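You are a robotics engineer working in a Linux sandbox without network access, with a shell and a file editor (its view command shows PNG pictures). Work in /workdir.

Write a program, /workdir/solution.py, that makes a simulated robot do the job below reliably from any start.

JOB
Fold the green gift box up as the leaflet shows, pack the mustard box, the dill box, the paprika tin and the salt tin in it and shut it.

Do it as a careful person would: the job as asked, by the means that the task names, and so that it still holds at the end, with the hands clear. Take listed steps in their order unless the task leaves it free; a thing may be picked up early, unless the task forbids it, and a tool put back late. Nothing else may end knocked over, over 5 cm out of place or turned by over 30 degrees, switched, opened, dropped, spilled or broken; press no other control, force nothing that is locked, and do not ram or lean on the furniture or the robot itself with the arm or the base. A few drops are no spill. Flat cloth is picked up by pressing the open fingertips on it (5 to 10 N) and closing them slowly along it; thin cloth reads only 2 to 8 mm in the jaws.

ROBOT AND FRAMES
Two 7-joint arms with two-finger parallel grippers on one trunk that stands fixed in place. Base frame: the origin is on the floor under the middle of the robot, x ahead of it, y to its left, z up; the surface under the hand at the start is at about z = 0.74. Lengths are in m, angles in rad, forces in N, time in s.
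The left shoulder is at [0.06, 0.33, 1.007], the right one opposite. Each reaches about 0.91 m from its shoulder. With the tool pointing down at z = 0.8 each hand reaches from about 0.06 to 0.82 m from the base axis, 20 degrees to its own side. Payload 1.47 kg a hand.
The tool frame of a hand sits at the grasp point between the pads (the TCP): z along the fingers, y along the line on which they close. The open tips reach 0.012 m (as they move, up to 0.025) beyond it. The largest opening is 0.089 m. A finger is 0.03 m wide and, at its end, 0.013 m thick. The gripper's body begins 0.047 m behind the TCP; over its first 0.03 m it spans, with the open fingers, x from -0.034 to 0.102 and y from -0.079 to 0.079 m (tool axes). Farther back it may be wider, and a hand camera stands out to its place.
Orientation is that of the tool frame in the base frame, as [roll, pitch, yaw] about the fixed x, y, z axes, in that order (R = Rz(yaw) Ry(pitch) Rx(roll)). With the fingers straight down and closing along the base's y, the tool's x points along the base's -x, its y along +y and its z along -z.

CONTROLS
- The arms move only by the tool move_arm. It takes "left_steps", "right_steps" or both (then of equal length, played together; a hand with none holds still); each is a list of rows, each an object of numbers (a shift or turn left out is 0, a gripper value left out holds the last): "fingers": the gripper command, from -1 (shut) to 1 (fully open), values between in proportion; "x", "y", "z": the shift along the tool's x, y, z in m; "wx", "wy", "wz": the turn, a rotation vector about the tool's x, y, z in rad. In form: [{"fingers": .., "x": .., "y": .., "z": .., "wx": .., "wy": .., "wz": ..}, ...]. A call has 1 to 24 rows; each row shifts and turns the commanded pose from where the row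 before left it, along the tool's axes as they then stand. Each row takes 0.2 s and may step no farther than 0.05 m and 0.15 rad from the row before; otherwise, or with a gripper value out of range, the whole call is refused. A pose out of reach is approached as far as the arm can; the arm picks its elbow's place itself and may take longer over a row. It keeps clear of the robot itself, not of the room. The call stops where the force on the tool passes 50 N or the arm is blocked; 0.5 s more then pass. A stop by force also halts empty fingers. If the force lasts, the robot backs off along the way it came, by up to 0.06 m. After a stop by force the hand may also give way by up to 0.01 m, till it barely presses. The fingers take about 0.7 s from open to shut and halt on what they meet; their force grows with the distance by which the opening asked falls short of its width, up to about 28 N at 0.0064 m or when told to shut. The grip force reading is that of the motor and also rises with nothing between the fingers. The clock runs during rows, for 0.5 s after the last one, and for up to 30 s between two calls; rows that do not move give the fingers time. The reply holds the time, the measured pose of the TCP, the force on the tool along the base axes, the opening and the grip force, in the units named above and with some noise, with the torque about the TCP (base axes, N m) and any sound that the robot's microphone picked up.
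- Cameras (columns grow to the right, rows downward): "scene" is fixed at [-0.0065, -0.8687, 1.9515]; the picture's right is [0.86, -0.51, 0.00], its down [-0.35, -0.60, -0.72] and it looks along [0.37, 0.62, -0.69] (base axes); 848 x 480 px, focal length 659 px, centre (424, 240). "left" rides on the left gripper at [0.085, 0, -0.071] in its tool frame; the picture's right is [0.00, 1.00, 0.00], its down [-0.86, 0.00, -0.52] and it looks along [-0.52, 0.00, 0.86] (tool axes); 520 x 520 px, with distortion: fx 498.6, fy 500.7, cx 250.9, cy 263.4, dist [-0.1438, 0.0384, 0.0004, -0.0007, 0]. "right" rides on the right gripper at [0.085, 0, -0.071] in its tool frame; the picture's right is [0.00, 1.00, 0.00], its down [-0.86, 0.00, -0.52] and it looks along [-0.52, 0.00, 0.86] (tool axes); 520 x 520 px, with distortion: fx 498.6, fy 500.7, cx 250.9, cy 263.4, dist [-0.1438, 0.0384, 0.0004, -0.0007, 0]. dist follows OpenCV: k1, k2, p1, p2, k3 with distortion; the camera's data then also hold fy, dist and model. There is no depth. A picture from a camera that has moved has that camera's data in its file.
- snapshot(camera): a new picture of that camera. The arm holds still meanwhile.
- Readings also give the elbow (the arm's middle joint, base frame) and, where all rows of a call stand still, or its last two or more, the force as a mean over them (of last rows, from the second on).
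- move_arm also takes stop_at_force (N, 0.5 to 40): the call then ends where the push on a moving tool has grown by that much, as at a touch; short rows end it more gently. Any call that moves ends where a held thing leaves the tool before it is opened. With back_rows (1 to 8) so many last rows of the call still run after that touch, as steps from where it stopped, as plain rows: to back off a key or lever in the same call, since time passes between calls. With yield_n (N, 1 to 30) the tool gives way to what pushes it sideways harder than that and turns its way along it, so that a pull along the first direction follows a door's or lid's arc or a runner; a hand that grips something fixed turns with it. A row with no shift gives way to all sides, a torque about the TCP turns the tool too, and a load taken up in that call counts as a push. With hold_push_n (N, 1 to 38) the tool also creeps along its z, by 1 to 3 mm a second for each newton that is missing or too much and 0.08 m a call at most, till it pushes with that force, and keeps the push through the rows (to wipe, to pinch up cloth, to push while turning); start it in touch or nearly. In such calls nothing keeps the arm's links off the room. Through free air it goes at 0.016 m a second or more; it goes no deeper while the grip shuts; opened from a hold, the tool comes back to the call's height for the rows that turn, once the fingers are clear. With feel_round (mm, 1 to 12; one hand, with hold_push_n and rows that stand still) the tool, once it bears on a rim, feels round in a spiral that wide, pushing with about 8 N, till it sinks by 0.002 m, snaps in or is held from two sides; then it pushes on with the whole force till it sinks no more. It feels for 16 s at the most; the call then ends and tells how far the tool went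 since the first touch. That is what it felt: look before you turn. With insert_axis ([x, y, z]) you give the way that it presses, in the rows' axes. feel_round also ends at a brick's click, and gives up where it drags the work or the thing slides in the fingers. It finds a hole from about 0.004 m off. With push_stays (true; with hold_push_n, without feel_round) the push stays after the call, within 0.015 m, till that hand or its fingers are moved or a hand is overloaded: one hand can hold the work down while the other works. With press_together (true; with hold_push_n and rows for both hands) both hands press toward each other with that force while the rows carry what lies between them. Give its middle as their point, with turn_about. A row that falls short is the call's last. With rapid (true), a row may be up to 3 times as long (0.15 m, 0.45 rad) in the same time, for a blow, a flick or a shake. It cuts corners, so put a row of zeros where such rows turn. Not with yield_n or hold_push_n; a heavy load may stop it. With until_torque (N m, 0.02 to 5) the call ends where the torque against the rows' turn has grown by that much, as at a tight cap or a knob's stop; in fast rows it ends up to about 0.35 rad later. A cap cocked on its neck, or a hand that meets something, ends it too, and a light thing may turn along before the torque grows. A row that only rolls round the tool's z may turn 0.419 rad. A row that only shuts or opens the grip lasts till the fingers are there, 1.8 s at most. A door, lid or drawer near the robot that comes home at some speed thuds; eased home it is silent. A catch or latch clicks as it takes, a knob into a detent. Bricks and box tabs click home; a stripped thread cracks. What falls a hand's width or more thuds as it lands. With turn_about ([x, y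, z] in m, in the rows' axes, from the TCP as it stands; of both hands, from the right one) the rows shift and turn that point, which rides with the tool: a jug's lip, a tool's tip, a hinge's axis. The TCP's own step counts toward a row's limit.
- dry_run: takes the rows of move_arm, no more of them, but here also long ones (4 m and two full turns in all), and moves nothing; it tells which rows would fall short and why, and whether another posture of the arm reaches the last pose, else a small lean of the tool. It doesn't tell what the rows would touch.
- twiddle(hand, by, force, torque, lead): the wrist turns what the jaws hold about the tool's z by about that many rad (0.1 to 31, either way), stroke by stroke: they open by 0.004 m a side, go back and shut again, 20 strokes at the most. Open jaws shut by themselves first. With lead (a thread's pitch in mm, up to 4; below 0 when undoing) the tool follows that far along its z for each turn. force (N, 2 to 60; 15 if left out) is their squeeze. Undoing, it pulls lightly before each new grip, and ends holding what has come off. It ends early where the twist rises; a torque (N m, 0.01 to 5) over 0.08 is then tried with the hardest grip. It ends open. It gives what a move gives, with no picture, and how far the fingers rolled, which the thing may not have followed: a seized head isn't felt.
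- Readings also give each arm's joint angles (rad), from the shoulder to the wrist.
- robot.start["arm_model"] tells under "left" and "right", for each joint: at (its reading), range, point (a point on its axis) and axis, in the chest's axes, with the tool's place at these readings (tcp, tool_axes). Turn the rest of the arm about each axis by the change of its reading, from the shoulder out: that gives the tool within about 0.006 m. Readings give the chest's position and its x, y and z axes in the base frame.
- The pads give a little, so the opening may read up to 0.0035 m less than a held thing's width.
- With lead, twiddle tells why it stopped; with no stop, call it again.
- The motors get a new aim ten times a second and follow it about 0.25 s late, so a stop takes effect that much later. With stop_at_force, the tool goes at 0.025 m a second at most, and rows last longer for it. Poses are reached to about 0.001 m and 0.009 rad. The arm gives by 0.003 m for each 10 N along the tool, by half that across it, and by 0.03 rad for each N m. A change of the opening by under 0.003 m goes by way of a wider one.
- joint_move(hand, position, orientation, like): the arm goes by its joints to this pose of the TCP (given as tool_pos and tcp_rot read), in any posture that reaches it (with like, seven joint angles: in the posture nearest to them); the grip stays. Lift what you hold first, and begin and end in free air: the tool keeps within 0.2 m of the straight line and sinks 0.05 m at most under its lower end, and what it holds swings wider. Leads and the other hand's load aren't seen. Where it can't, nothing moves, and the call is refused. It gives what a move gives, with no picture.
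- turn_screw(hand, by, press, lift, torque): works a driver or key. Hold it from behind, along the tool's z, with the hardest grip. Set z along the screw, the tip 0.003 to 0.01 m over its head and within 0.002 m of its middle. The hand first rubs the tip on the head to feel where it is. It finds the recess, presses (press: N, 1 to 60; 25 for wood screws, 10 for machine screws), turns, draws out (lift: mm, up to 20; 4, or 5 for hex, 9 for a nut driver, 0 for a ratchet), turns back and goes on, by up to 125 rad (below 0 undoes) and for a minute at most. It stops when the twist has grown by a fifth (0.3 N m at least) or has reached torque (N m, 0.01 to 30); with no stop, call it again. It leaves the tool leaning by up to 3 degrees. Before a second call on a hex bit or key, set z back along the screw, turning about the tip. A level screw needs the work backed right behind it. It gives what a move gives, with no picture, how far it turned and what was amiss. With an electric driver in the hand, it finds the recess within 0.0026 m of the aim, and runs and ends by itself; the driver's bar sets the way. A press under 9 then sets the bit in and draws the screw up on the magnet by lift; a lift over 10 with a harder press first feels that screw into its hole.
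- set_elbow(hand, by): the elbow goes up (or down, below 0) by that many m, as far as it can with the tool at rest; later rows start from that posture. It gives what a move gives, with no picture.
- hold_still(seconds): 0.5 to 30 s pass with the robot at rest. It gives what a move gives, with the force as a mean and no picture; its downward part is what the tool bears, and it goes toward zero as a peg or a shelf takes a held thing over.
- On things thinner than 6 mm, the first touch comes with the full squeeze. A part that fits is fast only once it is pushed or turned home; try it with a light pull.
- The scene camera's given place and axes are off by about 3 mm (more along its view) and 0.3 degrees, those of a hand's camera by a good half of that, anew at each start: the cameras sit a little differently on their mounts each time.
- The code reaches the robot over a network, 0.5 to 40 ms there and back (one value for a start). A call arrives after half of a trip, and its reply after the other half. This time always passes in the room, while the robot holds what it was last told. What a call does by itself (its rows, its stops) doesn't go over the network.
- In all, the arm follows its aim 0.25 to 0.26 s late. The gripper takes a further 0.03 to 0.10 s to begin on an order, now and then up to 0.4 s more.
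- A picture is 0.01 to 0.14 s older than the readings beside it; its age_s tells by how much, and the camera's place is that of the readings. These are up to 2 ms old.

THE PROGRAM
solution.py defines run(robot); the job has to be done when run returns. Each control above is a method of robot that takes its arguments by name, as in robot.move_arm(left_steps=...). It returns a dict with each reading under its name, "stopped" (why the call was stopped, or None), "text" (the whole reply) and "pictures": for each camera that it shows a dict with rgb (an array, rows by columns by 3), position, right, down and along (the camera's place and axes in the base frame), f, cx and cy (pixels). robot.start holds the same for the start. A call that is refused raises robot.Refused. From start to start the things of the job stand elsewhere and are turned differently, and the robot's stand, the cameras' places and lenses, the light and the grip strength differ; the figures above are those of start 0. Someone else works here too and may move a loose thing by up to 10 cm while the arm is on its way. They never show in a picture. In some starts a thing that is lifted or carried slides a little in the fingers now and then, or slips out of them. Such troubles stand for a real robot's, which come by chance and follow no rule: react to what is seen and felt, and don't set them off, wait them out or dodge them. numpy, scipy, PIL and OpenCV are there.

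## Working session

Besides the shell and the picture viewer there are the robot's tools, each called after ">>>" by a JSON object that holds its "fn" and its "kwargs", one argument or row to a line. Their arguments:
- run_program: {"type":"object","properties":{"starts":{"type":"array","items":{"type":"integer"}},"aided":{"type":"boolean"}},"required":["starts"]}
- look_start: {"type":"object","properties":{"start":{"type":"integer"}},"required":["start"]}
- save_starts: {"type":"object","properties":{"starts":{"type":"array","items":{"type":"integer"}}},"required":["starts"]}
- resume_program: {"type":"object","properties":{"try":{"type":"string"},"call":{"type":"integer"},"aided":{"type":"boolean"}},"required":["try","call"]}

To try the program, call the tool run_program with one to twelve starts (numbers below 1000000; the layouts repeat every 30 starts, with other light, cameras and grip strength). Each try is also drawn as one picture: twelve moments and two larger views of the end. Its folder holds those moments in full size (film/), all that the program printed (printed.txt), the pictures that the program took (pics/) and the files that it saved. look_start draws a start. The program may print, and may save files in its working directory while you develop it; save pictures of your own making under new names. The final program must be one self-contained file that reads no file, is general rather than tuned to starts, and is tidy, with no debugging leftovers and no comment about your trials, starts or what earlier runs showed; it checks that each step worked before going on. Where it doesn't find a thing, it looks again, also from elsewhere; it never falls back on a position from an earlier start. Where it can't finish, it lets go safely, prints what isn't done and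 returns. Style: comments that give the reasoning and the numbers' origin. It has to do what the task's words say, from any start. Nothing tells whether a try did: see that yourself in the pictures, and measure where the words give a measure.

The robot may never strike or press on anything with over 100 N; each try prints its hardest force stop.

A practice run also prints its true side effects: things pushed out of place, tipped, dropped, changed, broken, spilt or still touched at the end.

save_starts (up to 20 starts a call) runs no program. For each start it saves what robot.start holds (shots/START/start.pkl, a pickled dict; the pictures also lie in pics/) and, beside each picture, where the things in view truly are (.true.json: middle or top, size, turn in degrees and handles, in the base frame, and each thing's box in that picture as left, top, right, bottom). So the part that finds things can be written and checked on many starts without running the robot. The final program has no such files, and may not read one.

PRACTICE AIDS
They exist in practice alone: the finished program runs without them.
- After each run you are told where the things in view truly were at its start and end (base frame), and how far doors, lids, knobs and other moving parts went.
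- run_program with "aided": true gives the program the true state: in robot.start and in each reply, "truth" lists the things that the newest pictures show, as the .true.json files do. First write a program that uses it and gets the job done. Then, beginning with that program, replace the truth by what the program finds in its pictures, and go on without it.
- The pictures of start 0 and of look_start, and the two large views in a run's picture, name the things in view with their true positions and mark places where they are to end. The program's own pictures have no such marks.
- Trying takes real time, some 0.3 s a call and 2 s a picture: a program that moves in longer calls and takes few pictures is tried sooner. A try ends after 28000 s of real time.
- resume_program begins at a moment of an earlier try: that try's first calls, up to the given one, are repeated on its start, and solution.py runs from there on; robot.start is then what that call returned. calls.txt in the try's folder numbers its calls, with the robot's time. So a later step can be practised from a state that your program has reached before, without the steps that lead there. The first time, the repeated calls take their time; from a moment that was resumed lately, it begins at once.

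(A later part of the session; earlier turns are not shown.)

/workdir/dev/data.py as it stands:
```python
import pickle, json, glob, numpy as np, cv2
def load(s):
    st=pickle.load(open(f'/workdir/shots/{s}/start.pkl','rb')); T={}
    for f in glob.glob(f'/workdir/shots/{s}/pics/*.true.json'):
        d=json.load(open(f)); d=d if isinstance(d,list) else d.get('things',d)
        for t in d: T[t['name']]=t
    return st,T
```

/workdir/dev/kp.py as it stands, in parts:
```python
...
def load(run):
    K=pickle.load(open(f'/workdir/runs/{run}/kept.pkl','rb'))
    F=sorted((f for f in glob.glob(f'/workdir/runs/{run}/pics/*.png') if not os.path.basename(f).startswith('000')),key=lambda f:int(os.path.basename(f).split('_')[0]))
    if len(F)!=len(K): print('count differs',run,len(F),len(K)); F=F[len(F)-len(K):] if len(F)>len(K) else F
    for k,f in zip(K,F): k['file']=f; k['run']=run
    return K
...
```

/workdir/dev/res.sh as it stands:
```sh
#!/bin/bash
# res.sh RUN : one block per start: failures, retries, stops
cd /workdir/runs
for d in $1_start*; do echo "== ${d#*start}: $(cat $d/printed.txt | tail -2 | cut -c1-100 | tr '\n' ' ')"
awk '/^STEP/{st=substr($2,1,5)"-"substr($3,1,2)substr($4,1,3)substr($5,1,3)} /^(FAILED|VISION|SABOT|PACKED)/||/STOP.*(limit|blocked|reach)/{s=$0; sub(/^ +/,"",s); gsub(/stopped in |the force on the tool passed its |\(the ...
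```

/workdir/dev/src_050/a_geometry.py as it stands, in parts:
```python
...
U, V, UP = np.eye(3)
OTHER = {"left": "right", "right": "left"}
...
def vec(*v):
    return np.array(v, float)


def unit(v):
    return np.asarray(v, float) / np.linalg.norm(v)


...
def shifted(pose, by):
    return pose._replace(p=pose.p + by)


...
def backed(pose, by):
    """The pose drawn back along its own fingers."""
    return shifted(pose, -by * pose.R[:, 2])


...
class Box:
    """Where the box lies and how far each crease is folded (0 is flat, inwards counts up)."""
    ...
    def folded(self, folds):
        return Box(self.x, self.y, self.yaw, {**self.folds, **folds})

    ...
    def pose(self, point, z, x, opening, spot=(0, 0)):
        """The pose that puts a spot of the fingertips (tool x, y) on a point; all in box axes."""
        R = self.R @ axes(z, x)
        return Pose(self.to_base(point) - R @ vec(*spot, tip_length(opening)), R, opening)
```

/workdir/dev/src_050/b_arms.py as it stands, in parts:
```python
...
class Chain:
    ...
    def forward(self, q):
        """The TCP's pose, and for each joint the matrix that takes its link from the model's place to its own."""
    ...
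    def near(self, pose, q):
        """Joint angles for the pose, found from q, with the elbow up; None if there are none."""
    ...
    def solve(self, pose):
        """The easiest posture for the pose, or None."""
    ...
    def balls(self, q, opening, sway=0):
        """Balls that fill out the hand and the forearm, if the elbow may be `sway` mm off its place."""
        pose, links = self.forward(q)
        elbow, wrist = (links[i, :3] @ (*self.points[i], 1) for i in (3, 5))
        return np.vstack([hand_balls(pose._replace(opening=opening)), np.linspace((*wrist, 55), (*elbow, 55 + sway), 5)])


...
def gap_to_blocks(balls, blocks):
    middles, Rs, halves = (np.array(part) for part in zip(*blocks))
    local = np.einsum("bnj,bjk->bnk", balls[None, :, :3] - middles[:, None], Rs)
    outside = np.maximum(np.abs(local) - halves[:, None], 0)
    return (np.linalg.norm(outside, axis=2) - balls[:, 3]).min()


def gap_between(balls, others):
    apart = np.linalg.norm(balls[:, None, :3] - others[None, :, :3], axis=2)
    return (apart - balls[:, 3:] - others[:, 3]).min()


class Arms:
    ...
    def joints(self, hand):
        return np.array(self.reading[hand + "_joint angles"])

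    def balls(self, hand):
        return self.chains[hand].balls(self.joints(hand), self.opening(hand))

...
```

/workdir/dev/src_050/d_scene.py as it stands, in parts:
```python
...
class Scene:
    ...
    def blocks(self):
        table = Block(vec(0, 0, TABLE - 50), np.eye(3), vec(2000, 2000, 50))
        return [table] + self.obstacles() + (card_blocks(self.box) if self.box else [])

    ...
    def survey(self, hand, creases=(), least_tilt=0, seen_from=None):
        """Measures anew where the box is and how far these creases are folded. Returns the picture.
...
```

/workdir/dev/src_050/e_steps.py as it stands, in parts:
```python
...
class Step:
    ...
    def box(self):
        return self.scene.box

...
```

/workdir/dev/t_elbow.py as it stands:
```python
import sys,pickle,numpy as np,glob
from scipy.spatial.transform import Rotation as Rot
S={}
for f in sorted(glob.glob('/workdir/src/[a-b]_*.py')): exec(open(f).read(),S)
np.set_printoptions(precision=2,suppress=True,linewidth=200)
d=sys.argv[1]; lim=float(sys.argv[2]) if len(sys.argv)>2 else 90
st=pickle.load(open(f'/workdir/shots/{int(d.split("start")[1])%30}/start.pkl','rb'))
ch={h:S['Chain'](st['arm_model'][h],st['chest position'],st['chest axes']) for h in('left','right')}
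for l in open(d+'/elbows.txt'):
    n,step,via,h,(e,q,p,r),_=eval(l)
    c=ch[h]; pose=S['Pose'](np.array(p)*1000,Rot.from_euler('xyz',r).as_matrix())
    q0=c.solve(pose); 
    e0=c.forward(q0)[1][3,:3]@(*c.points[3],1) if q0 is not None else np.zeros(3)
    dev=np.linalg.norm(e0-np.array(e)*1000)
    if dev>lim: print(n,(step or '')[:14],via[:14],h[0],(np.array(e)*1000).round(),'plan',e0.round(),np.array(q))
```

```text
truly, parts that move: green gift box front wall turns from 90 (shut) to 0 (open) degrees: 0 at the start, 0 to 148.8 on the way, 86.7 at the end; green gift box left front ear turns from 90 (shut) to 0 (open) degrees: -0 at the start, -35.6 to 155.3 on the way, 89.5 at the end; green gift box left outer wall turns from 90 (shut) to 0 (open) degrees: -0 at the start, -1.7 to 90.4 on the way, 89.6 at the end; green gift box right front ear turns from 90 (shut) to 0 (open) degrees: -0 at the start, -35.6 to 152 on the way, 89.5 at the end; green gift box left wall top turns from 90 (shut) to 0 (open) degrees: 0 at the start, -0.1 to 99.2 on the way, 83.7 at the end; green gift box left inner wall turns from 90 (shut) to 0 (open) degrees: 0 at the start, -0.1 to 110.8 on the way, 95.6 at the end; green gift box back wall turns from 90 (shut) to 0 (open) degrees: -0 at the start, -0 to 162.5 on the way, 91.3 at the end; green gift box right outer wall turns from 90 (shut) to 0 (open) degrees: -0 at the start, -0 to 90.4 on the way, 89.6 at the end
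The box is folded, packed and shut.

start 126: the program ran to its end; ended at 748 s after 412 calls; force stops 0; side effects: none; picture: runs/050_start126/film.png
truly, at the start (base frame, m): green gift box middle [0.594, 0.296, 0.741], turned -31.0 degrees; mustard box middle [0.689, -0.214, 0.753], turned -64.0 degrees; green gift box inside top [0.596, 0.299, 0.743], turned -31.0 degrees; dill box middle [0.665, -0.354, 0.753], turned -64.0 degrees; paprika tin middle [0.735, -0.325, 0.753], turned -73.0 degrees; salt tin middle [0.619, -0.243, 0.753], turned -73.0 degrees; green gift box left front ear middle [0.447, 0.285, 0.741], turned to -0.0 degrees (shut 90.0, open 0.0); green gift box front wall middle [0.549, 0.222, 0.741], turned to 0.0 degrees (shut 90.0, open 0.0); green gift box left outer wall middle [0.484, 0.363, 0.741], turned to -0.0 degrees (shut 90.0, open 0.0); green gift box right front ear middle [0.652, 0.16, 0.741], turned to -0.0 degrees (shut 90.0, open 0.0); green gift box left wall top middle [0.455, 0.38, 0.741], turned to -0.0 degrees (shut 90.0, open 0.0); green gift box left inner wall middle [0.426, 0.398, 0.741], turned to -0.0 degrees (shut 90.0, open 0.0); green gift box right outer wall middle [0.704, 0.229, 0.741], turned to -0.0 degrees (shut 90.0, open 0.0); green gift box left back ear middle [0.536, 0.431, 0.741], turned to 0.0 degrees (shut 90.0, open 0.0); green gift box back wall middle [0.639, 0.37, 0.741], turned to -0.0 degrees (shut 90.0, open 0.0); green gift box right wall top middle [0.733, 0.211, 0.741], turned to 0.0 degrees (shut 90.0, open 0.0)
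truly, at the end (base frame, m): green gift box middle [0.53, 0.164, 0.741], turned -91.0 degrees; green gift box left wall top middle [0.531, 0.259, 0.803], turned to 84.7 degrees (shut 90.0, open 0.0); green gift box left front ear middle [0.498, 0.26, 0.772], turned to 89.5 degrees (shut 90.0, open 0.0); green gift box left outer wall middle [0.531, 0.263, 0.772], turned to 89.6 degrees (shut 90.0, open 0.0); green gift box left inner wall middle [0.531, 0.255, 0.773], turned to 94.6 degrees (shut 90.0, open 0.0); green gift box left lid wing middle [0.531, 0.246, 0.778], turned to 103.1 degrees (shut 90.0, open 0.0); green gift box front wall middle [0.472, 0.165, 0.772], turned to 87.0 degrees (shut 90.0, open 0.0); green gift box lid middle [0.53, 0.164, 0.8], turned to 91.1 degrees (shut 90.0, open 0.0); green gift box tuck flap middle [0.476, 0.165, 0.771], turned to 88.4 degrees (shut 90.0, open 0.0); red napkin middle [0.616, -0.646, 0.762]; green gift box back wall middle [0.585, 0.163, 0.772], turned to 91.3 degrees (shut 90.0, open 0.0); seasoning tray middle [0.677, -0.284, 0.746], turned -67.0 degrees
truly, parts that move: green gift box left front ear turns from 90 (shut) to 0 (open) degrees: -0 at the start, -35 to 152.3 on the way, 89.5 at the end; green gift box front wall turns from 90 (shut) to 0 (open) degrees: 0 at the start, 0 to 148.6 on the way, 87 at the end; green gift box left outer wall turns from 90 (shut) to 0 (open) degrees: -0 at the start, -0.5 to 90.4 on the way, 89.6 at the end; green gift box right front ear turns from 90 (shut) to 0 (open) degrees: -0 at the start, -35 to 153.2 on the way, 89.5 at the end; green gift box left wall top turns from 90 (shut) to 0 (open) degrees: -0 at the start, -0 to 99.2 on the way, 84.7 at the end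; green gift box left inner wall turns from 90 (shut) to 0 (open) degrees: -0 at the start, -0 to 109 on the way, 94.6 at the end; green gift box right outer wall turns from 90 (shut) to 0 (open) degrees: -0 at the start, -0 to 90.4 on the way, 89.6 at the end; green gift box left back ear turns from 90 (shut) to 0 (open) degrees: 0 at the start, -78.8 to 150.4 on the way, 89.5 at the end
The box is folded, packed and shut.

start 127: the program ran to its end; ended at 730 s after 407 calls; force stops 1, the hardest at 50 N; side effects: none; picture: runs/050_start127/film.png
truly, at the start (base frame, m): green gift box middle [0.575, 0.325, 0.741], turned -86.0 degrees; mustard box middle [0.738, -0.123, 0.753], turned 160.0 degrees; green gift box inside top [0.579, 0.326, 0.743], turned -86.0 degrees; dill box middle [0.656, -0.006, 0.753], turned 160.0 degrees; paprika tin middle [0.627, -0.077, 0.753], turned 151.0 degrees; salt tin middle [0.767, -0.053, 0.753], turned 151.0 degrees; green gift box right front ear middle [0.498, 0.2, 0.741], turned to -0.0 degrees (shut 90.0, open 0.0); green gift box front wall middle [0.488, 0.319, 0.741], turned to 0.0 degrees (shut 90.0, open 0.0); green gift box right outer wall middle [0.584, 0.197, 0.741], turned to -0.0 degrees (shut 90.0, open 0.0); green gift box left front ear middle [0.48, 0.439, 0.741], turned to -0.0 degrees (shut 90.0, open 0.0); green gift box right wall top middle [0.587, 0.163, 0.741], turned to 0.0 degrees (shut 90.0, open 0.0); green gift box right inner wall middle [0.589, 0.13, 0.741], turned to 0.0 degrees (shut 90.0, open 0.0); seasoning tray middle [0.697, -0.065, 0.746], turned 157.0 degrees; green gift box left outer wall middle [0.565, 0.454, 0.741], turned to -0.0 degrees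 (shut 90.0, open 0.0); green gift box right back ear middle [0.669, 0.212, 0.741], turned to 0.0 degrees (shut 90.0, open 0.0); green gift box back wall middle [0.662, 0.332, 0.741], turned to -0.0 degrees (shut 90.0, open 0.0)
truly, at the end (base frame, m): green gift box middle [0.531, 0.197, 0.741], turned -90.0 degrees; green gift box left wall top middle [0.531, 0.293, 0.803], turned to 82.7 degrees (shut 90.0, open 0.0); green gift box left outer wall middle [0.531, 0.296, 0.772], turned to 89.6 degrees (shut 90.0, open 0.0); green gift box left inner wall middle [0.531, 0.289, 0.773], turned to 96.6 degrees (shut 90.0, open 0.0); green gift box left lid wing middle [0.532, 0.279, 0.778], turned to 103.2 degrees (shut 90.0, open 0.0); green gift box lid middle [0.531, 0.197, 0.8], turned to 91.2 degrees (shut 90.0, open 0.0); green gift box front wall middle [0.474, 0.198, 0.772], turned to 89.1 degrees (shut 90.0, open 0.0); green gift box tuck flap middle [0.477, 0.198, 0.771], turned to 88.4 degrees (shut 90.0, open 0.0); green gift box back wall middle [0.587, 0.197, 0.772], turned to 91.3 degrees (shut 90.0, open 0.0); red napkin middle [0.616, -0.647, 0.762]; green gift box right wall top middle [0.531, 0.102, 0.803], turned to 83.4 degrees (shut 90.0, open 0.0)
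truly, parts that move: green gift box right front ear turns from 90 (shut) to 0 (open) degrees: -0 at the start, -27.9 to 155.5 on the way, 89.5 at the end; green gift box front wall turns from 90 (shut) to 0 (open) degrees: 0 at the start, 0 to 146.6 on the way, 89.1 at the end; green gift box right outer wall turns from 90 (shut) to 0 (open) degrees: -0 at the start, -0 to 90.4 on the way, 89.6 at the end; green gift box left front ear turns from 90 (shut) to 0 (open) degrees: -0 at the start, -27.9 to 150.7 on the way, 89.5 at the end; green gift box right wall top turns from 90 (shut) to 0 (open) degrees: 0 at the start, 0 to 99.2 on the way, 83.4 at the end; green gift box right inner wall turns from 90 (shut) to 0 (open) degrees: 0 at the start, 0 to 110.8 on the way, 95.9 at the end; green gift box left outer wall turns from 90 (shut) to 0 (open) degrees: -0 at the start, -1.7 to 90.4 on the way, 89.6 at the end; green gift box right back ear turns from 90 (shut) to 0 (open) degrees: 0 at the start, -78.8 to 151.3 on the way, 89.5 at the end
The box is folded, packed and shut.

start 128: the program ran to its end; ended at 744 s after 402 calls; force stops 0; side effects: none; picture: runs/050_start128/film.png
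truly, at the start (base frame, m): green gift box middle [0.59, 0.11, 0.741], turned -118.0 degrees; mustard box middle [0.661, -0.234, 0.753], turned -90.0 degrees; green gift box inside top [0.594, 0.108, 0.743], turned -118.0 degrees; dill box middle [0.579, -0.35, 0.753], turned -90.0 degrees; paprika tin middle [0.655, -0.354, 0.753], turned -99.0 degrees; salt tin middle [0.585, -0.23, 0.753], turned -99.0 degrees; green gift box right front ear middle [0.458, 0.044, 0.741], turned to -0.0 degrees (shut 90.0, open 0.0); green gift box front wall middle [0.513, 0.151, 0.741], turned to 0.0 degrees (shut 90.0, open 0.0); green gift box right outer wall middle [0.53, -0.004, 0.741], turned to -0.0 degrees (shut 90.0, open 0.0); green gift box right wall top middle [0.514, -0.034, 0.741], turned to 0.0 degrees (shut 90.0, open 0.0); green gift box left front ear middle [0.57, 0.256, 0.741], turned to -0.0 degrees (shut 90.0, open 0.0); green gift box right inner wall middle [0.499, -0.063, 0.741], turned to 0.0 degrees (shut 90.0, open 0.0); green gift box right back ear middle [0.61, -0.036, 0.741], turned to 0.0 degrees (shut 90.0, open 0.0); green gift box back wall middle [0.667, 0.07, 0.741], turned to -0.0 degrees (shut 90.0, open 0.0); green gift box left outer wall middle [0.65, 0.224, 0.741], turned to -0.0 degrees (shut 90.0, open 0.0); green gift box left wall top middle [0.666, 0.254, 0.741], turned to 0.0 degrees (shut 90.0, open 0.0)
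truly, at the end (base frame, m): green gift box middle [0.527, 0.201, 0.741], turned -91.0 degrees; green gift box left wall top middle [0.528, 0.296, 0.803], turned to 82.4 degrees (shut 90.0, open 0.0); green gift box left front ear middle [0.495, 0.297, 0.772], turned to 89.5 degrees (shut 90.0, open 0.0); green gift box left outer wall middle [0.529, 0.299, 0.772], turned to 89.6 degrees (shut 90.0, open 0.0); green gift box left inner wall middle [0.528, 0.292, 0.773], turned to 96.9 degrees (shut 90.0, open 0.0); green gift box left lid wing middle [0.529, 0.283, 0.778], turned to 102.9 degrees (shut 90.0, open 0.0); green gift box lid middle [0.527, 0.201, 0.8], turned to 91.1 degrees (shut 90.0, open 0.0); green gift box front wall middle [0.469, 0.202, 0.772], turned to 86.8 degrees (shut 90.0, open 0.0); green gift box tuck flap middle [0.473, 0.202, 0.771], turned to 88.4 degrees (shut 90.0, open 0.0); seasoning tray middle [0.62, -0.292, 0.746], turned -93.0 degrees; green gift box back wall middle [0.583, 0.2, 0.772], turned to 91.3 degrees (shut 90.0, open 0.0); green gift box right wall top middle [0.526, 0.106, 0.803], turned to 80.3 degrees (shut 90.0, open 0.0); green gift box right front ear middle [0.493, 0.106, 0.772], turned to 89.5 degrees (shut 90.0, open 0.0); green gift box right inner wall middle [0.526, 0.11, 0.774], turned to 99.0 degrees (shut 90.0, open 0.0)
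truly, parts that move: green gift box right front ear turns from 90 (shut) to 0 (open) degrees: -0 at the start, -37.1 to 155.5 on the way, 89.5 at the end; green gift box front wall turns from 90 (shut) to 0 (open) degrees: 0 at the start, 0 to 149.1 on the way, 86.8 at the end; green gift box right outer wall turns from 90 (shut) to 0 (open) degrees: -0 at the start, -0 to 90.4 on the way, 89.6 at the end; green gift box right wall top turns from 90 (shut) to 0 (open) degrees: 0 at the start, 0 to 97.1 on the way, 80.3 at the end; green gift box left front ear turns from 90 (shut) to 0 (open) degrees: -0 at the start, -37.1 to 152.3 on the way, 89.5 at the end; green gift box right inner wall turns from 90 (shut) to 0 (open) degrees: 0 at the start, 0 to 109.7 on the way, 99 at the end; green gift box right back ear turns from 90 (shut) to 0 (open) degrees: 0 at the start, -78.8 to 154.4 on the way, 89.5 at the end; green gift box back wall turns from 90 (shut) to 0 (open) degrees: -0 at the start, -0 to 162.5 on the way, 91.3 at the end
The box is folded, packed and shut.

start 129: the program ran to its end; ended at 703 s after 397 calls; force stops 0; side effects: none; picture: runs/050_start129/film.png
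truly, at the start (base frame, m): green gift box middle [0.558, 0.167, 0.741], turned -75.0 degrees; mustard box middle [0.634, -0.146, 0.753], turned 25.0 degrees; green gift box inside top [0.562, 0.168, 0.743], turned -75.0 degrees; dill box middle [0.774, -0.172, 0.753], turned 25.0 degrees; paprika tin middle [0.746, -0.102, 0.753], turned 16.0 degrees; salt tin middle [0.663, -0.217, 0.753], turned 16.0 degrees; green gift box left front ear middle [0.445, 0.261, 0.741], turned to -0.0 degrees (shut 90.0, open 0.0); green gift box front wall middle [0.474, 0.145, 0.741], turned to 0.0 degrees (shut 90.0, open 0.0); green gift box left outer wall middle [0.525, 0.291, 0.741], turned to -0.0 degrees (shut 90.0, open 0.0); green gift box left wall top middle [0.517, 0.324, 0.741], turned to 0.0 degrees (shut 90.0, open 0.0); green gift box left inner wall middle [0.508, 0.356, 0.741], turned to 0.0 degrees (shut 90.0, open 0.0); green gift box right front ear middle [0.505, 0.029, 0.741], turned to -0.0 degrees (shut 90.0, open 0.0); green gift box left back ear middle [0.61, 0.304, 0.741], turned to 0.0 degrees (shut 90.0, open 0.0); green gift box back wall middle [0.642, 0.188, 0.741], turned to -0.0 degrees (shut 90.0, open 0.0); green gift box right inner wall middle [0.607, -0.023, 0.741], turned to 0.0 degrees (shut 90.0, open 0.0); green gift box right outer wall middle [0.59, 0.042, 0.741], turned to -0.0 degrees (shut 90.0, open 0.0)
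truly, at the end (base frame, m): green gift box middle [0.526, 0.162, 0.741], turned -92.0 degrees; green gift box left wall top middle [0.529, 0.257, 0.803], turned to 83.0 degrees (shut 90.0, open 0.0); green gift box left front ear middle [0.495, 0.257, 0.772], turned to 89.5 degrees (shut 90.0, open 0.0); green gift box left outer wall middle [0.529, 0.26, 0.772], turned to 89.6 degrees (shut 90.0, open 0.0); green gift box left inner wall middle [0.528, 0.253, 0.773], turned to 96.3 degrees (shut 90.0, open 0.0); green gift box left lid wing middle [0.529, 0.243, 0.778], turned to 103.1 degrees (shut 90.0, open 0.0); green gift box front wall middle [0.468, 0.163, 0.772], turned to 86.8 degrees (shut 90.0, open 0.0); green gift box lid middle [0.526, 0.162, 0.8], turned to 91.1 degrees (shut 90.0, open 0.0); green gift box tuck flap middle [0.472, 0.163, 0.771], turned to 88.4 degrees (shut 90.0, open 0.0); green gift box back wall middle [0.582, 0.16, 0.772], turned to 91.3 degrees (shut 90.0, open 0.0)
truly, parts that move: green gift box left front ear turns from 90 (shut) to 0 (open) degrees: -0 at the start, -37.8 to 151.9 on the way, 89.5 at the end; green gift box front wall turns from 90 (shut) to 0 (open) degrees: 0 at the start, 0 to 149.3 on the way, 86.8 at the end; green gift box left outer wall turns from 90 (shut) to 0 (open) degrees: -0 at the start, -1.7 to 90.4 on the way, 89.6 at the end; green gift box left wall top turns from 90 (shut) to 0 (open) degrees: 0 at the start, -0.1 to 99 on the way, 83 at the end; green gift box left inner wall turns from 90 (shut) to 0 (open) degrees: 0 at the start, -0.1 to 110.5 on the way, 96.3 at the end; green gift box right front ear turns from 90 (shut) to 0 (open) degrees: -0 at the start, -37.8 to 152.9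 on the way, 89.5 at the end; green gift box left back ear turns from 90 (shut) to 0 (open) degrees: 0 at the start, -78.8 to 151 on the way, 89.5 at the end; green gift box back wall turns from 90 (shut) to 0 (open) degrees: -0 at the start, -0 to 162.5 on the way, 91.3 at the end
The box is folded, packed and shut.

start 130: the program ran to its end; ended at 685 s after 400 calls; force stops 0; side effects: none; picture: runs/050_start130/film.png
truly, at the start (base frame, m): green gift box middle [0.6, 0.21, 0.741], turned -94.0 degrees; mustard box middle [0.617, -0.121, 0.753], turned 25.0 degrees; green gift box inside top [0.604, 0.21, 0.743], turned -94.0 degrees; dill box middle [0.757, -0.146, 0.753], turned 25.0 degrees; paprika tin middle [0.728, -0.076, 0.753], turned 16.0 degrees; salt tin middle [0.646, -0.192, 0.753], turned 16.0 degrees; green gift box right front ear middle [0.506, 0.096, 0.741], turned to -0.0 degrees (shut 90.0, open 0.0); green gift box front wall middle [0.513, 0.216, 0.741], turned to 0.0 degrees (shut 90.0, open 0.0); green gift box right inner wall middle [0.586, 0.014, 0.741], turned to 0.0 degrees (shut 90.0, open 0.0); seasoning tray middle [0.687, -0.134, 0.746], turned 22.0 degrees; green gift box right wall top middle [0.588, 0.047, 0.741], turned to 0.0 degrees (shut 90.0, open 0.0); green gift box right outer wall middle [0.591, 0.081, 0.741], turned to -0.0 degrees (shut 90.0, open 0.0); green gift box left front ear middle [0.523, 0.336, 0.741], turned to -0.0 degrees (shut 90.0, open 0.0); green gift box right back ear middle [0.677, 0.084, 0.741], turned to 0.0 degrees (shut 90.0, open 0.0); green gift box left outer wall middle [0.609, 0.339, 0.741], turned to -0.0 degrees (shut 90.0, open 0.0); green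 gift box back wall middle [0.687, 0.204, 0.741], turned to -0.0 degrees (shut 90.0, open 0.0)
truly, at the end (base frame, m): green gift box middle [0.562, 0.117, 0.741], turned -90.0 degrees; mustard box middle [0.567, 0.15, 0.752], turned 0.0 degrees; green gift box inside top [0.566, 0.117, 0.743], turned -90.0 degrees; dill box middle [0.566, 0.08, 0.752], turned 0.0 degrees; paprika tin middle [0.566, 0.081, 0.77], turned -27.0 degrees; salt tin middle [0.564, 0.149, 0.77], turned -162.0 degrees; green gift box left wall top middle [0.562, 0.212, 0.803], turned to 79.9 degrees (shut 90.0, open 0.0); green gift box left outer wall middle [0.562, 0.215, 0.772], turned to 89.6 degrees (shut 90.0, open 0.0); green gift box left inner wall middle [0.562, 0.208, 0.774], turned to 99.4 degrees (shut 90.0, open 0.0); green gift box left lid wing middle [0.655, 0.226, 0.845], turned to 0.0 degrees (shut 90.0, open 0.0); green gift box left back ear middle [0.594, 0.212, 0.771], turned to 89.5 degrees (shut 90.0, open 0.0); green gift box front wall middle [0.505, 0.117, 0.772], turned to 89.4 degrees (shut 90.0, open 0.0); red napkin middle [0.666, -0.646, 0.762]
truly, parts that move: green gift box right front ear turns from 90 (shut) to 0 (open) degrees: -0 at the start, -27.9 to 153.7 on the way, 89.5 at the end; green gift box front wall turns from 90 (shut) to 0 (open) degrees: 0 at the start, 0 to 146.9 on the way, 89.4 at the end; green gift box right inner wall turns from 90 (shut) to 0 (open) degrees: 0 at the start, 0 to 109 on the way, 94.6 at the end; green gift box right wall top turns from 90 (shut) to 0 (open) degrees: 0 at the start, 0 to 98.5 on the way, 84.7 at the end; green gift box right outer wall turns from 90 (shut) to 0 (open) degrees: -0 at the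 start, -0 to 90.4 on the way, 89.6 at the end; green gift box left front ear turns from 90 (shut) to 0 (open) degrees: -0 at the start, -27.9 to 154.2 on the way, 89.5 at the end; green gift box right back ear turns from 90 (shut) to 0 (open) degrees: 0 at the start, -78.7 to 152 on the way, 89.5 at the end; green gift box left outer wall turns from 90 (shut) to 0 (open) degrees: -0 at the start, -0.6 to 90.4 on the way, 89.6 at the end
Stopped, as the right hand cannot get to [715. -48. 909.]. Not done: bend the lid's wings and tuck flap, shut the lid.

start 131: the program ran to its end; ended at 802 s after 436 calls; force stops 1, the hardest at 50 N; side effects: none; picture: runs/050_start131/film.png
truly, at the start (base frame, m): green gift box middle [0.504, 0.209, 0.741], turned -135.0 degrees; mustard box middle [0.683, -0.314, 0.753], turned -172.0 degrees; green gift box inside top [0.507, 0.206, 0.743], turned -135.0 degrees; dill box middle [0.556, -0.25, 0.753], turned -172.0 degrees; paprika tin middle [0.563, -0.326, 0.753], turned 179.0 degrees; salt tin middle [0.676, -0.239, 0.753], turned 179.0 degrees; seasoning tray middle [0.619, -0.282, 0.746], turned -175.0 degrees; green gift box right outer wall middle [0.414, 0.117, 0.741], turned to -0.0 degrees (shut 90.0, open 0.0); green gift box right wall top middle [0.39, 0.093, 0.741], turned to 0.0 degrees (shut 90.0, open 0.0); green gift box right back ear middle [0.481, 0.063, 0.741], turned to 0.0 degrees (shut 90.0, open 0.0); green gift box right front ear middle [0.359, 0.183, 0.741], turned to -0.0 degrees (shut 90.0, open 0.0); green gift box right inner wall middle [0.367, 0.069, 0.741], turned to 0.0 degrees (shut 90.0, open 0.0); green gift box back wall middle [0.566, 0.147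, 0.741], turned to -0.0 degrees (shut 90.0, open 0.0); green gift box front wall middle [0.443, 0.269, 0.741], turned to 0.0 degrees (shut 90.0, open 0.0); green gift box right lid wing middle [0.551, 0.009, 0.741], turned to 0.0 degrees (shut 90.0, open 0.0); green gift box lid middle [0.627, 0.087, 0.741], turned to -0.0 degrees (shut 90.0, open 0.0)
truly, at the end (base frame, m): green gift box left wall top middle [0.391, 0.35, 0.803], turned to 84.0 degrees (shut 90.0, open 0.0); green gift box left lid wing middle [0.394, 0.337, 0.778], turned to 103.1 degrees (shut 90.0, open 0.0); green gift box left outer wall middle [0.39, 0.353, 0.772], turned to 89.6 degrees (shut 90.0, open 0.0); green gift box left inner wall middle [0.391, 0.346, 0.773], turned to 95.3 degrees (shut 90.0, open 0.0); green gift box left front ear middle [0.358, 0.342, 0.772], turned to 89.5 degrees (shut 90.0, open 0.0); green gift box lid middle [0.412, 0.257, 0.8], turned to 91.1 degrees (shut 90.0, open 0.0); green gift box back wall middle [0.466, 0.269, 0.772], turned to 91.3 degrees (shut 90.0, open 0.0); green gift box tuck flap middle [0.359, 0.245, 0.771], turned to 88.5 degrees (shut 90.0, open 0.0); green gift box front wall middle [0.355, 0.244, 0.772], turned to 86.7 degrees (shut 90.0, open 0.0); green gift box right wall top middle [0.433, 0.164, 0.803], turned to 79.9 degrees (shut 90.0, open 0.0); green gift box right inner wall middle [0.432, 0.168, 0.774], turned to 99.3 degrees (shut 90.0, open 0.0); green gift box right front ear middle [0.401, 0.157, 0.772], turned to 89.5 degrees (shut 90.0, open 0.0); green gift box right outer wall middle [0.434, 0.161, 0.772], turned to 89.6 degrees (shut 90.0, open 0.0); red napkin middle [0.516, -0.696, 0.762]; seasoning tray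 middle [0.619, -0.282, 0.746], turned -175.0 degrees
truly, parts that move: green gift box right outer wall turns from 90 (shut) to 0 (open) degrees: -0 at the start, -0 to 90.4 on the way, 89.6 at the end; green gift box right wall top turns from 90 (shut) to 0 (open) degrees: 0 at the start, 0 to 80.1 on the way, 79.9 at the end; green gift box right back ear turns from 90 (shut) to 0 (open) degrees: 0 at the start, -76.8 to 90 on the way, 89.5 at the end; green gift box right front ear turns from 90 (shut) to 0 (open) degrees: -0 at the start, -40.2 to 152.2 on the way, 89.5 at the end; green gift box right inner wall turns from 90 (shut) to 0 (open) degrees: 0 at the start, 0 to 110.1 on the way, 99.3 at the end; green gift box back wall turns from 90 (shut) to 0 (open) degrees: -0 at the start, -0 to 161.9 on the way, 91.3 at the end; green gift box front wall turns from 90 (shut) to 0 (open) degrees: 0 at the start, 0 to 149.9 on the way, 86.7 at the end; green gift box right lid wing turns from 90 (shut) to 0 (open) degrees: 0 at the start, 0 to 172 on the way, 103.2 at the end
The box is folded, packed and shut.
```

```bash
cd /workdir; dev/res.sh 050 | cut -c1-200 | uniq; for s in 123 124; do awk '/STEP lift the right/{f=1} f' runs/050_start$s/log.txt | cut -c1-200 | head -24; done; awk '/STEP bend the/{f=1} f' runs/050_start130/log.txt | cut -c1-200 | head -40
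```

```text
== 120: The box is folded, packed and shut. 
   raise-thfrowal: FAILED the front wall's edge has slipped off the fingers
   pack-thmusbox: FAILED the mustard box is not in the fingers
   pack-thmusbox: PACKED mustard box False False 452,102,13,-160,0
   pack-thmusbox: PACKED mustard box True True -34,-2,12,180,0
== 121: The box is folded, packed and shut. 
== 122: The box is folded, packed and shut. 
== 123: Stopped, as no free way for the right hand to [ 502.  271. 1147.]. Not done: lift the right side wal 
   raise-thfrowal: STOP row 6 (right hand): limit at 50 N 
   lift-thrigsid: FAILED no free way for the right hand to [ 502.  271. 1147.]
== 124: Stopped, as no free way for the right hand to [ 504.  272. 1147.]. Not done: lift the right side wal 
   lift-thrigsid: FAILED no free way for the right hand to [ 504.  272. 1147.]
== 125: The box is folded, packed and shut. 
== 126: The box is folded, packed and shut. 
   pack-thdilbox: PACKED dill box True True 32,-2,12,180,0
   pack-thpaptin: PACKED paprika tin True True 31,-2,30,110,0
== 127: The box is folded, packed and shut. 
   raise-thfrowal: STOP row 12 (right hand): the arm was blocked
   roll-thrigsid: STOP row 4 (left hand): limit at 50 N 
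== 128: The box is folded, packed and shut. 
   raise-thfrowal: FAILED the front wall's edge has slipped off the fingers
   pack-thdilbox: PACKED dill box True True 35,-3,12,180,0
   pack-thpaptin: PACKED paprika tin True True 34,-2,30,88,0
   pack-thsaltin: PACKED salt tin True True -32,-3,30,70,0
== 129: The box is folded, packed and shut. 
== 130: Stopped, as the right hand cannot get to [715. -48. 909.]. Not done: bend the lid's wings and tuck f 
   raise-thfrowal: FAILED the front wall's edge has slipped off the fingers
   bend-thlidwin: FAILED the right hand cannot get to [714. -48. 910.]
   bend-thlidwin: FAILED the right hand cannot get to [715. -48. 909.]
   bend-thlidwin: FAILED the right hand cannot get to [714. -49. 910.]
   bend-thlidwin: FAILED the right hand cannot get to [714. -49. 909.]
   bend-thlidwin: FAILED the right hand cannot get to [715. -48. 909.]
== 131: The box is folded, packed and shut. 
   raise-thfrowal: FAILED the front wall's edge has slipped off the fingers
   roll-thlefsid: STOP row 4 (right hand): limit at 50 N 
   pack-thpaptin: PACKED paprika tin True True 33,-2,30,29,0
STEP lift the right side wall call 178 cpu41
179 t364 move<grip:1447 r 203,21,328 F 0,0,0 o47 H23 box -1,0,0,0 
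180 t366 swing<travel:1447 r 252,0,62 F 0,0,0 o47 H23 box -1,0,0,0 
181 t367 move<reach:1447 r 251,1,11 F 1,0,0 o47 H23 box -1,0,0,0 
182 t368 move<find_edge:1448 r 252,1,6 F 1,1,0 o47 H23 box -1,0,0,0 
   TEXT stopped in row 5 (right hand): the force on the tool changed by as much as was asked; the commanded pose now lies on the row's line, as far along as the tool go
183 t369 touch<find_edge:1448 r 251,0,0 F -1,0,-1 o47 H23 box -1,0,0,0 
184 t371 push<find_edge:1448 r 245,0,0 F 4,-1,2 o46 H23 box -1,0,0,0 
185 t372 push<find_edge:1448 r 245,0,0 F 6,0,2 o46 H23 box -1,0,0,0 
186 t374 push<push:1448 r 244,1,9 F 3,0,0 o46 H23 box -1,0,0,0 riw=3 rwt=3 row=4
187 t376 push<push:1448 r 244,-5,3 F 4,-1,0 o46 H22 box -1,0,0,0 
188 t378 push<push:1448 r 224,-4,18 F 1,0,0 o46 H22 box -1,0,0,0 riw=7 rwt=7 row=10
189 t380 move<get_under:1448 r 208,-1,18 F 2,1,0 o46 H22 box -1,0,0,0 row=13
190 t383 move<act:1449 r 102,-1,88 F 1,-1,0 o47 H22 box -1,0,0,0 riw=5 rwt=6 row=89 rfe=89
191 t386 move<act:1450 r 234,-1,85 F 0,1,0 o47 H22 box -1,0,0,0 riw=1 rwt=1
FAILED no free way for the right hand to [ 502.  271. 1147.]
192 t387 move<withdraw:0 l -68,-27,101 F 0,0,0 o0 H-0 box -1,0,0,0 row=40
193 t390 swing<travel:0 l -122,-99,275 F 0,0,0 o0 H1 box -1,0,0,0 rfe=87
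194 t393 swing<travel:0 r 758,-104,276 F 0,0,-1 o47 H0 box -1,0,0,0 
END cpu41
STEP lift the right side wall call 171 cpu32
172 t335 move<grip:1447 r 204,23,329 F 0,0,0 o46 H23 box -1,0,0,0 
173 t338 swing<travel:1447 r 252,0,62 F 0,1,0 o46 H22 box -1,0,0,0 
174 t339 move<reach:1447 r 252,1,12 F 1,0,0 o46 H21 box -1,0,0,0 
175 t340 move<find_edge:1448 r 251,0,5 F 0,0,0 o46 H22 box -1,0,0,0 
176 t341 touch<find_edge:1448 r 250,0,0 F 1,0,0 o46 H22 box -1,0,0,0 
177 t343 push<find_edge:1448 r 245,0,0 F 3,0,1 o46 H22 box -1,0,0,0 
178 t344 push<find_edge:1448 r 245,0,0 F 5,0,2 o46 H22 box -1,0,0,0 
179 t346 push<push:1448 r 244,0,9 F 4,-1,1 o46 H22 box -1,0,0,0 row=4 rwt=3 riw=3
180 t348 push<push:1448 r 244,-4,2 F 5,0,0 o47 H21 box -1,0,0,0 
181 t350 push<push:1448 r 223,-5,19 F 1,-1,0 o47 H22 box -1,0,0,0 row=11 rwt=7 riw=7
182 t351 move<get_under:1448 r 208,1,18 F 1,0,-1 o47 H22 box -1,0,0,0 row=13
183 t355 move<act:1449 r 102,0,88 F 1,-1,1 o46 H22 box -1,0,0,0 bw=91 rbe=90 row=89 rwt=6 riw=5 rfe=89
184 t357 move<act:1450 r 234,1,85 F 0,0,0 o46 H21 box -1,0,0,0 rwt=1 riw=1
FAILED no free way for the right hand to [ 504.  272. 1147.]
185 t359 move<withdraw:0 l -65,-26,98 F 0,0,1 o0 H1 box -1,0,0,0 row=41
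186 t361 swing<travel:0 l -121,-99,276 F 0,1,1 o0 H0 box -1,0,0,0 rbe=87 rfe=87
187 t363 swing<travel:0 r 759,-103,277 F 0,0,0 o46 H0 box -1,0,0,0 
END cpu33
STEP bend the lid's wings and tuck flap call 389 cpu46
FAILED the right hand cannot get to [714. -48. 910.]
390 t675 swing<travel:0 r 153,-7,369 F 0,0,-1 o89 H0 box -2,0,0,0 
391 snap right picture_<look_at 
SURVEY 561,115,-90 box -2,1,0,0 llw=-3(?) rlw=-1(0) tf=3(0) l=-43(-39) cpu0.8
FAILED the right hand cannot get to [715. -48. 909.]
392 t677 swing<travel:0 r 153,-7,369 F -1,0,0 o89 H-0 box -2,1,0,0 
393 snap right picture_<look_at 
SURVEY 561,115,-90 box -2,1,0,0 llw=-2(?) rlw=-2(0) tf=2(0) l=-43(-39) cpu0.8
FAILED the right hand cannot get to [714. -49. 910.]
394 t679 swing<travel:0 r 154,-7,369 F -1,0,0 o89 H-1 box -2,1,0,0 
395 snap right picture_<look_at 
SURVEY 561,115,-90 box -2,1,0,0 llw=-3(?) rlw=-2(0) tf=3(0) l=-43(-39) cpu0.8
FAILED the right hand cannot get to [714. -49. 909.]
396 t680 swing<travel:0 r 154,-7,370 F 0,-1,0 o89 H0 box -2,1,0,0 
397 snap right picture_<look_at 
SURVEY 561,115,-90 box -2,1,0,0 llw=-4(?) rlw=-2(0) tf=2(0) l=-43(-39) cpu0.6
FAILED the right hand cannot get to [715. -48. 909.]
398 t682 swing<travel:0 r 153,-6,368 F 0,-1,1 o89 H-0 box -2,1,0,0 
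399 snap right picture_<look_at 
SURVEY 561,115,-90 box -2,1,0,0 llw=-2(?) rlw=-3(0) tf=2(0) l=-43(-39) cpu0.7
400 t684 swing<travel:0 r 555,-184,288 F 0,-1,0 o89 H-0 box -2,1,0,0 
END cpu50
```

```bash
cd /workdir/dev; cat > t_way.py <<'EOF'
from kp import *
from data import load as dload
def scene_at(run,n):
    E=[eval(l) for l in open(f'/workdir/runs/{run}/elbows.txt')]; e=[x for x in E if x[0]<=n][-1]
    K=load(run); k=[k for k in K if k['n']<=n][-1]; st=k['state']
    start=dict(dload(int(run.split('start')[1])%30)[0])
    class R:
        Refused=ValueError
        def __getattr__(s,name):
            def f(**kw): print('  call',name,{a:np.round(b,2).tolist() for a,b in kw.items() if a in('position','like')}); raise KeyboardInterrupt
            return f
    r=R(); r.start=start
    for g,d in ((e[3],e[4]),(OTHER[e[3]],e[5])):
        for key,v in zip(('_elbow','_joint angles','_tool_pos','_tcp_rot'),d): start[g+key]=v
    sc=Scene(r); sc.box=Box(*st['box']); sc.edge=st['edge']; sc.tray=st['tray']; return sc
if __name__=='__main__':
  for run,n in (('050_start123',191),('050_start124',184)):
    sc=scene_at(run,n); A=sc.arms; A.reading['left_opening']=0; A.reading['right_opening']=0.046; sc.busy={'left'}
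    sc.box=sc.box.folded({('outer',1):50})
    print(A.joints('right'),A.joints('left'))
    ch=A.chains['right']; bl=sc.blocks(); others=A.balls('left')
    def tr(hand,goal,blocks,holding=False):
        first,last=A.joints(hand),ch.solve(goal); print('goal',goal.p,np.round(last,2).tolist())
        for t in np.linspace(0,1,11):
            q=first+(last-first)*t; b=ch.balls(q,46); print('  ',ch.forward(q)[0].p,'%.0f %.0f'%(gap_to_blocks(b,bl),gap_between(b,others)-15),int(np.argmin([gap_to_blocks(b,[x]) for x in bl])))
        raise KeyboardInterrupt
    A.travel=tr
    try: sc.survey('right',[('outer',1)])
    except KeyboardInterrupt: pass
EOF
OMP_NUM_THREADS=1 python t_way.py
```

```text
[-0.5  0.9  1.2  2.2  0.6  0.1 -1.9] [-0.1  0.2  0.   2.6  1.   0.3 -1.8]
goal [ 503.3  274.4 1147.1] [0.94, 0.68, 0.0, 0.77, 0.0, 1.15, 0.0]
   [479.6  65.5 837.9] 52 208 19
   [501.8  86.9 834.4] 31 189 19
   [522.  107.3 835.8] 10 166 19
   [539.7 127.6 843.7] -10 144 19
   [554.2 148.5 859.7] 10 121 19
   [564.5 170.3 884.7] -2 99 16
   [569.2 193.1 919.2] 3 82 16
   [566.9 216.4 963.5] 32 80 7
   [ 555.9  238.9 1017. ] 69 99 7
   [ 535.   259.1 1078.7] 133 97 7
   [ 503.3  274.4 1147.1] 210 94 7
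[-0.5  0.9  1.2  2.2  0.6  0.1 -1.8] [-0.4  0.2  0.3  2.6  0.9  0.3 -1.7]
goal [ 505.4  275.4 1147.5] [0.94, 0.71, 0.0, 0.73, -0.0, 1.16, -0.0]
   [481.4  66.1 838.8] 52 206 19
   [504.5  87.7 835.4] 30 187 19
   [525.5 108.2 836.6] 9 164 19
   [543.9 128.5 844.4] -9 142 19
   [558.9 149.3 860.1] 11 119 19
   [569.5 171.  885. ] -1 97 16
   [574.4 193.8 919.5] 3 81 16
   [571.8 217.  963.7] 30 79 7
   [ 560.3  239.7 1017.3] 66 100 7
   [ 538.5  259.9 1079.1] 132 100 7
   [ 505.4  275.4 1147.5] 209 97 7
```

```bash
cd /workdir/dev; cat > t_way2.py <<'EOF'
from t_way import *
for run,n in (('050_start123',191),):
    sc=scene_at(run,n); A=sc.arms; A.reading['left_opening']=0; A.reading['right_opening']=0.046; sc.busy={'left'}
    sc.box=sc.box.folded({('outer',1):50})
    ch=A.chains['right']; bl=sc.blocks(); others=A.balls('left'); q=A.joints('right'); pose=ch.forward(q)[0]
    print(ch.low,ch.high, np.round(ch.solve(pose),2).tolist(), A.reading['right_elbow'])
    home = unit((ch.shoulder - pose.p) * [1, 1, 0])
    last=vec(0.94, 0.68, 0.0, 0.77, 0.0, 1.15, 0.0)
    for back,up,nearer in ((70, 0, 0), (0, 90, 20), (0, 60, 120), (90, 90, 40), (0, 180, 60), (0, 260, 140)):
        v=ch.near(shifted(backed(pose, back), UP * up + home * nearer), q)
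        print(back,up,nearer,v if v is None else [np.round(v,2).tolist()]+[['%.0f'%gap_to_blocks(ch.balls(a+(b-a)*t,46),bl) for t in np.linspace(0,1,9)] for a,b in ((q,v),(v,last))])
EOF
OMP_NUM_THREADS=1 python t_way2.py; python t_elbow.py ../runs/050_start123 | tail -20
```

```text
[-3.  -1.9 -3.   0.  -3.  -1.6 -3. ] [3.  2.  3.  3.1 3.  3.  3. ] [0.55, 0.41, 0.0, 2.1, 1.57, 0.78, -2.33] [0.2934, -0.4013, 1.1788]
70 0 0 [[0.42, 0.25, 0.0, 2.21, 1.43, 0.86, -2.27], ['52', '31', '1', '-14', '-13', '1', '28', '67', '113'], ['113', '83', '80', '90', '103', '118', '137', '170', '212']]
0 90 20 [[0.53, 0.16, 0.0, 2.19, 1.4, 0.8, -2.11], ['52', '34', '8', '-1', '6', '27', '62', '81', '101'], ['101', '101', '118', '127', '137', '145', '160', '183', '212']]
0 60 120 [[-1.14, 1.22, 1.44, 2.59, -0.97, 0.29, -0.59], ['52', '62', '71', '80', '90', '101', '112', '123', '135'], ['135', '43', '-14', '-16', '-16', '13', '39', '68', '212']]
90 90 40 [[0.33, -0.08, 0.0, 2.33, 1.22, 0.97, -2.03], ['52', '36', '15', '13', '28', '58', '101', '155', '200'], ['200', '186', '179', '171', '167', '163', '167', '185', '212']]
0 180 60 [[0.5, -0.11, 0.0, 2.27, 1.22, 0.88, -1.87], ['52', '39', '21', '23', '43', '79', '114', '140', '189'], ['189', '190', '195', '193', '186', '183', '187', '197', '212']]
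0 260 140 [[-1.24, 1.32, 2.07, 2.44, -0.69, 0.77, -0.41], ['52', '43', '67', '104', '143', '182', '218', '252', '286'], ['286', '192', '100', '44', '17', '-4', '23', '68', '212']]
188 lift the right push<push r [ 277. -298. 1207.] plan [ 210. -206. 1232.] [-0.02  0.7   0.77  2.1   0.59  0.17 -1.62]
189 lift the right move<get_under r [ 331. -380. 1120.] plan [ 235. -212. 1217.] [-0.36  1.09  1.1   2.11  0.6   0.02 -1.95]
190 lift the right move<act r [ 318. -298. 1156.] plan [ 210. -183. 1218.] [-0.04  0.94  1.03  1.89  0.62  0.07 -1.69]
191 lift the right move<act r [ 293. -401. 1179.] plan [ 201. -244. 1255.] [-0.51  0.89  1.2   2.2   0.63  0.14 -1.85]
```

```bash
cd /workdir/dev; cat fake.py; grep -h "SURVEY" ../runs/050_start12[0-9]/log.txt | grep -o " l=[-0-9]*([-0-9?]*)" | sort | uniq -c | sort -k1 -n -r | head -30 | tr '\n' ' '
```

```text
# kinematic stand-in for the robot: checks reach and row limits offline
import pickle, numpy as np, cv2, json, glob, os, sys
from scipy.spatial.transform import Rotation as Rot
class Fake:
    class Refused(Exception): pass
    def __init__(s, S, start):
        s.S=S; s.start=pickle.load(open(f'/workdir/shots/{start}/start.pkl','rb')); s.r={k:v for k,v in s.start.items() if k not in('pictures',)}
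        T={}
        for f in glob.glob(f'/workdir/shots/{start}/pics/*.true.json'):
            d=json.load(open(f)); d=d if isinstance(d,list) else d.get('things',d)
            for t in d: T[t['name']]=t
        s.T=T
        if os.environ.get('AIDED'): s.start['truth']=list(T.values())
        s.ch={h:S['Chain'](s.start['arm_model'][h],s.start['chest position'],s.start['chest axes']) for h in('left','right')}
        s.trace=[]; s.hook=None; s.hands=float(os.environ.get("HANDS",12))
    def move_arm(s,left_steps=None,right_steps=None,**kw):
        for h,rows in(('left',left_steps),('right',right_steps)):
            if not rows: continue
            assert len(rows)<=24
            p=np.array(s.r[h+'_tool_pos']);R=Rot.from_euler('xyz',s.r[h+'_tcp_rot']).as_matrix();q=np.array(s.r[h+'_joint angles'])
            for r in rows:
                d=np.array([r.get(k,0) for k in'xyz']);w=np.array([r.get('w'+k,0) for k in'xyz'])
                assert np.linalg.norm(d)<=0.05 and np.linalg.norm(w)<=0.15,(d,w)
                p=p+R@d;R=R@cv2.Rodrigues(w)[0]
                q1=s.ch[h].near(s.S['Pose'](p*1000,R),q)
                if q1 is None: print('  UNREACHABLE',h,p.round(3),q.round(2))
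                else:
                    if np.abs(q1-q).max()>1.15: print('  jump',h,p.round(3),(q1-q).round(2))
                    q=q1
                if 'fingers' in r: s.r[h+'_opening']=(r['fingers']+1)*0.0445
                s.r['t']+=0.2
                o='left' if h=='right' else 'right'
                g=s.S['gap_between'](s.ch[h].balls(q,s.r[h+'_opening']*1000),s.ch[o].balls(np.array(s.r[o+'_joint angles']),s.r[o+'_opening']*1000))
                if g<s.hands: print('  HANDS',h,'t%.0f'%s.r['t'],p.round(3),'gap %.0f'%g)
                if abs(q[6])>2.85: print('  J7',h,'t%.0f'%s.r['t'],q.round(2))
                if s.hook: s.hook(h,p*1000,R,s.r[h+'_opening']*1000,q)
            s.r[h+'_tool_pos']=p;s.r[h+'_tcp_rot']=Rot.from_matrix(R).as_euler('xyz');s.r[h+'_joint angles']=q
            s.r[h+'_ft_force']=[0,0,0.]
            if kw.get('hold_push_n',0)>=20: s.r[h+'_ft_force']=[0,0,kw['hold_push_n']]
        s.r['t']+=0.5
        return dict(s.r,stopped=None,text='')
    def hold_still(s,seconds): s.r['t']+=seconds; return dict(s.r,stopped=None,text='')
    def snapshot(s,camera): return dict(pictures={camera:s.start['pictures'][camera]},text='')
    def set_elbow(s,hand,by): s.r['t']+=1; return dict(s.r,stopped=None,text='')
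    def joint_move(s,hand,position,orientation,like):
        q0=np.array(s.r[hand+'_joint angles']); s.r['t']+=0.7+1.15*np.abs(q0-like).max()
        s.r[hand+'_tool_pos']=np.array(position); s.r[hand+'_tcp_rot']=np.array(orientation); s.r[hand+'_joint angles']=np.array(like); s.r[hand+'_ft_force']=[0,0,0.]
        return dict(s.r,stopped=None,text='')
     14  l=-40(-38)      10  l=-41(-39)       9  l=-39(-38)       9  l=-38(-37)       8  l=-39(-37)       7  l=-41(-38)       7  l=-40(-39)       5  l=-30(-33)       4  l=-39(-39)       3  l=-44(-42)       3  l=-42(-39)       3  l=-37(-37)       3  l=-36(-38)       2  l=90(90)       2  l=9(7)       2  l=-37(-39)       2  l=-37(-34)       2  l=-36(-37)       2  l=-35(-37)       2  l=-34(-36)       2  l=-30(-34)       1  l=99(91)       1  l=94(91)       1  l=93(91)       1  l=93(88)       1  l=92(90)       1  l=90(91)       1  l=9(8)       1  l=8(7)       1  l=8(6) 
```

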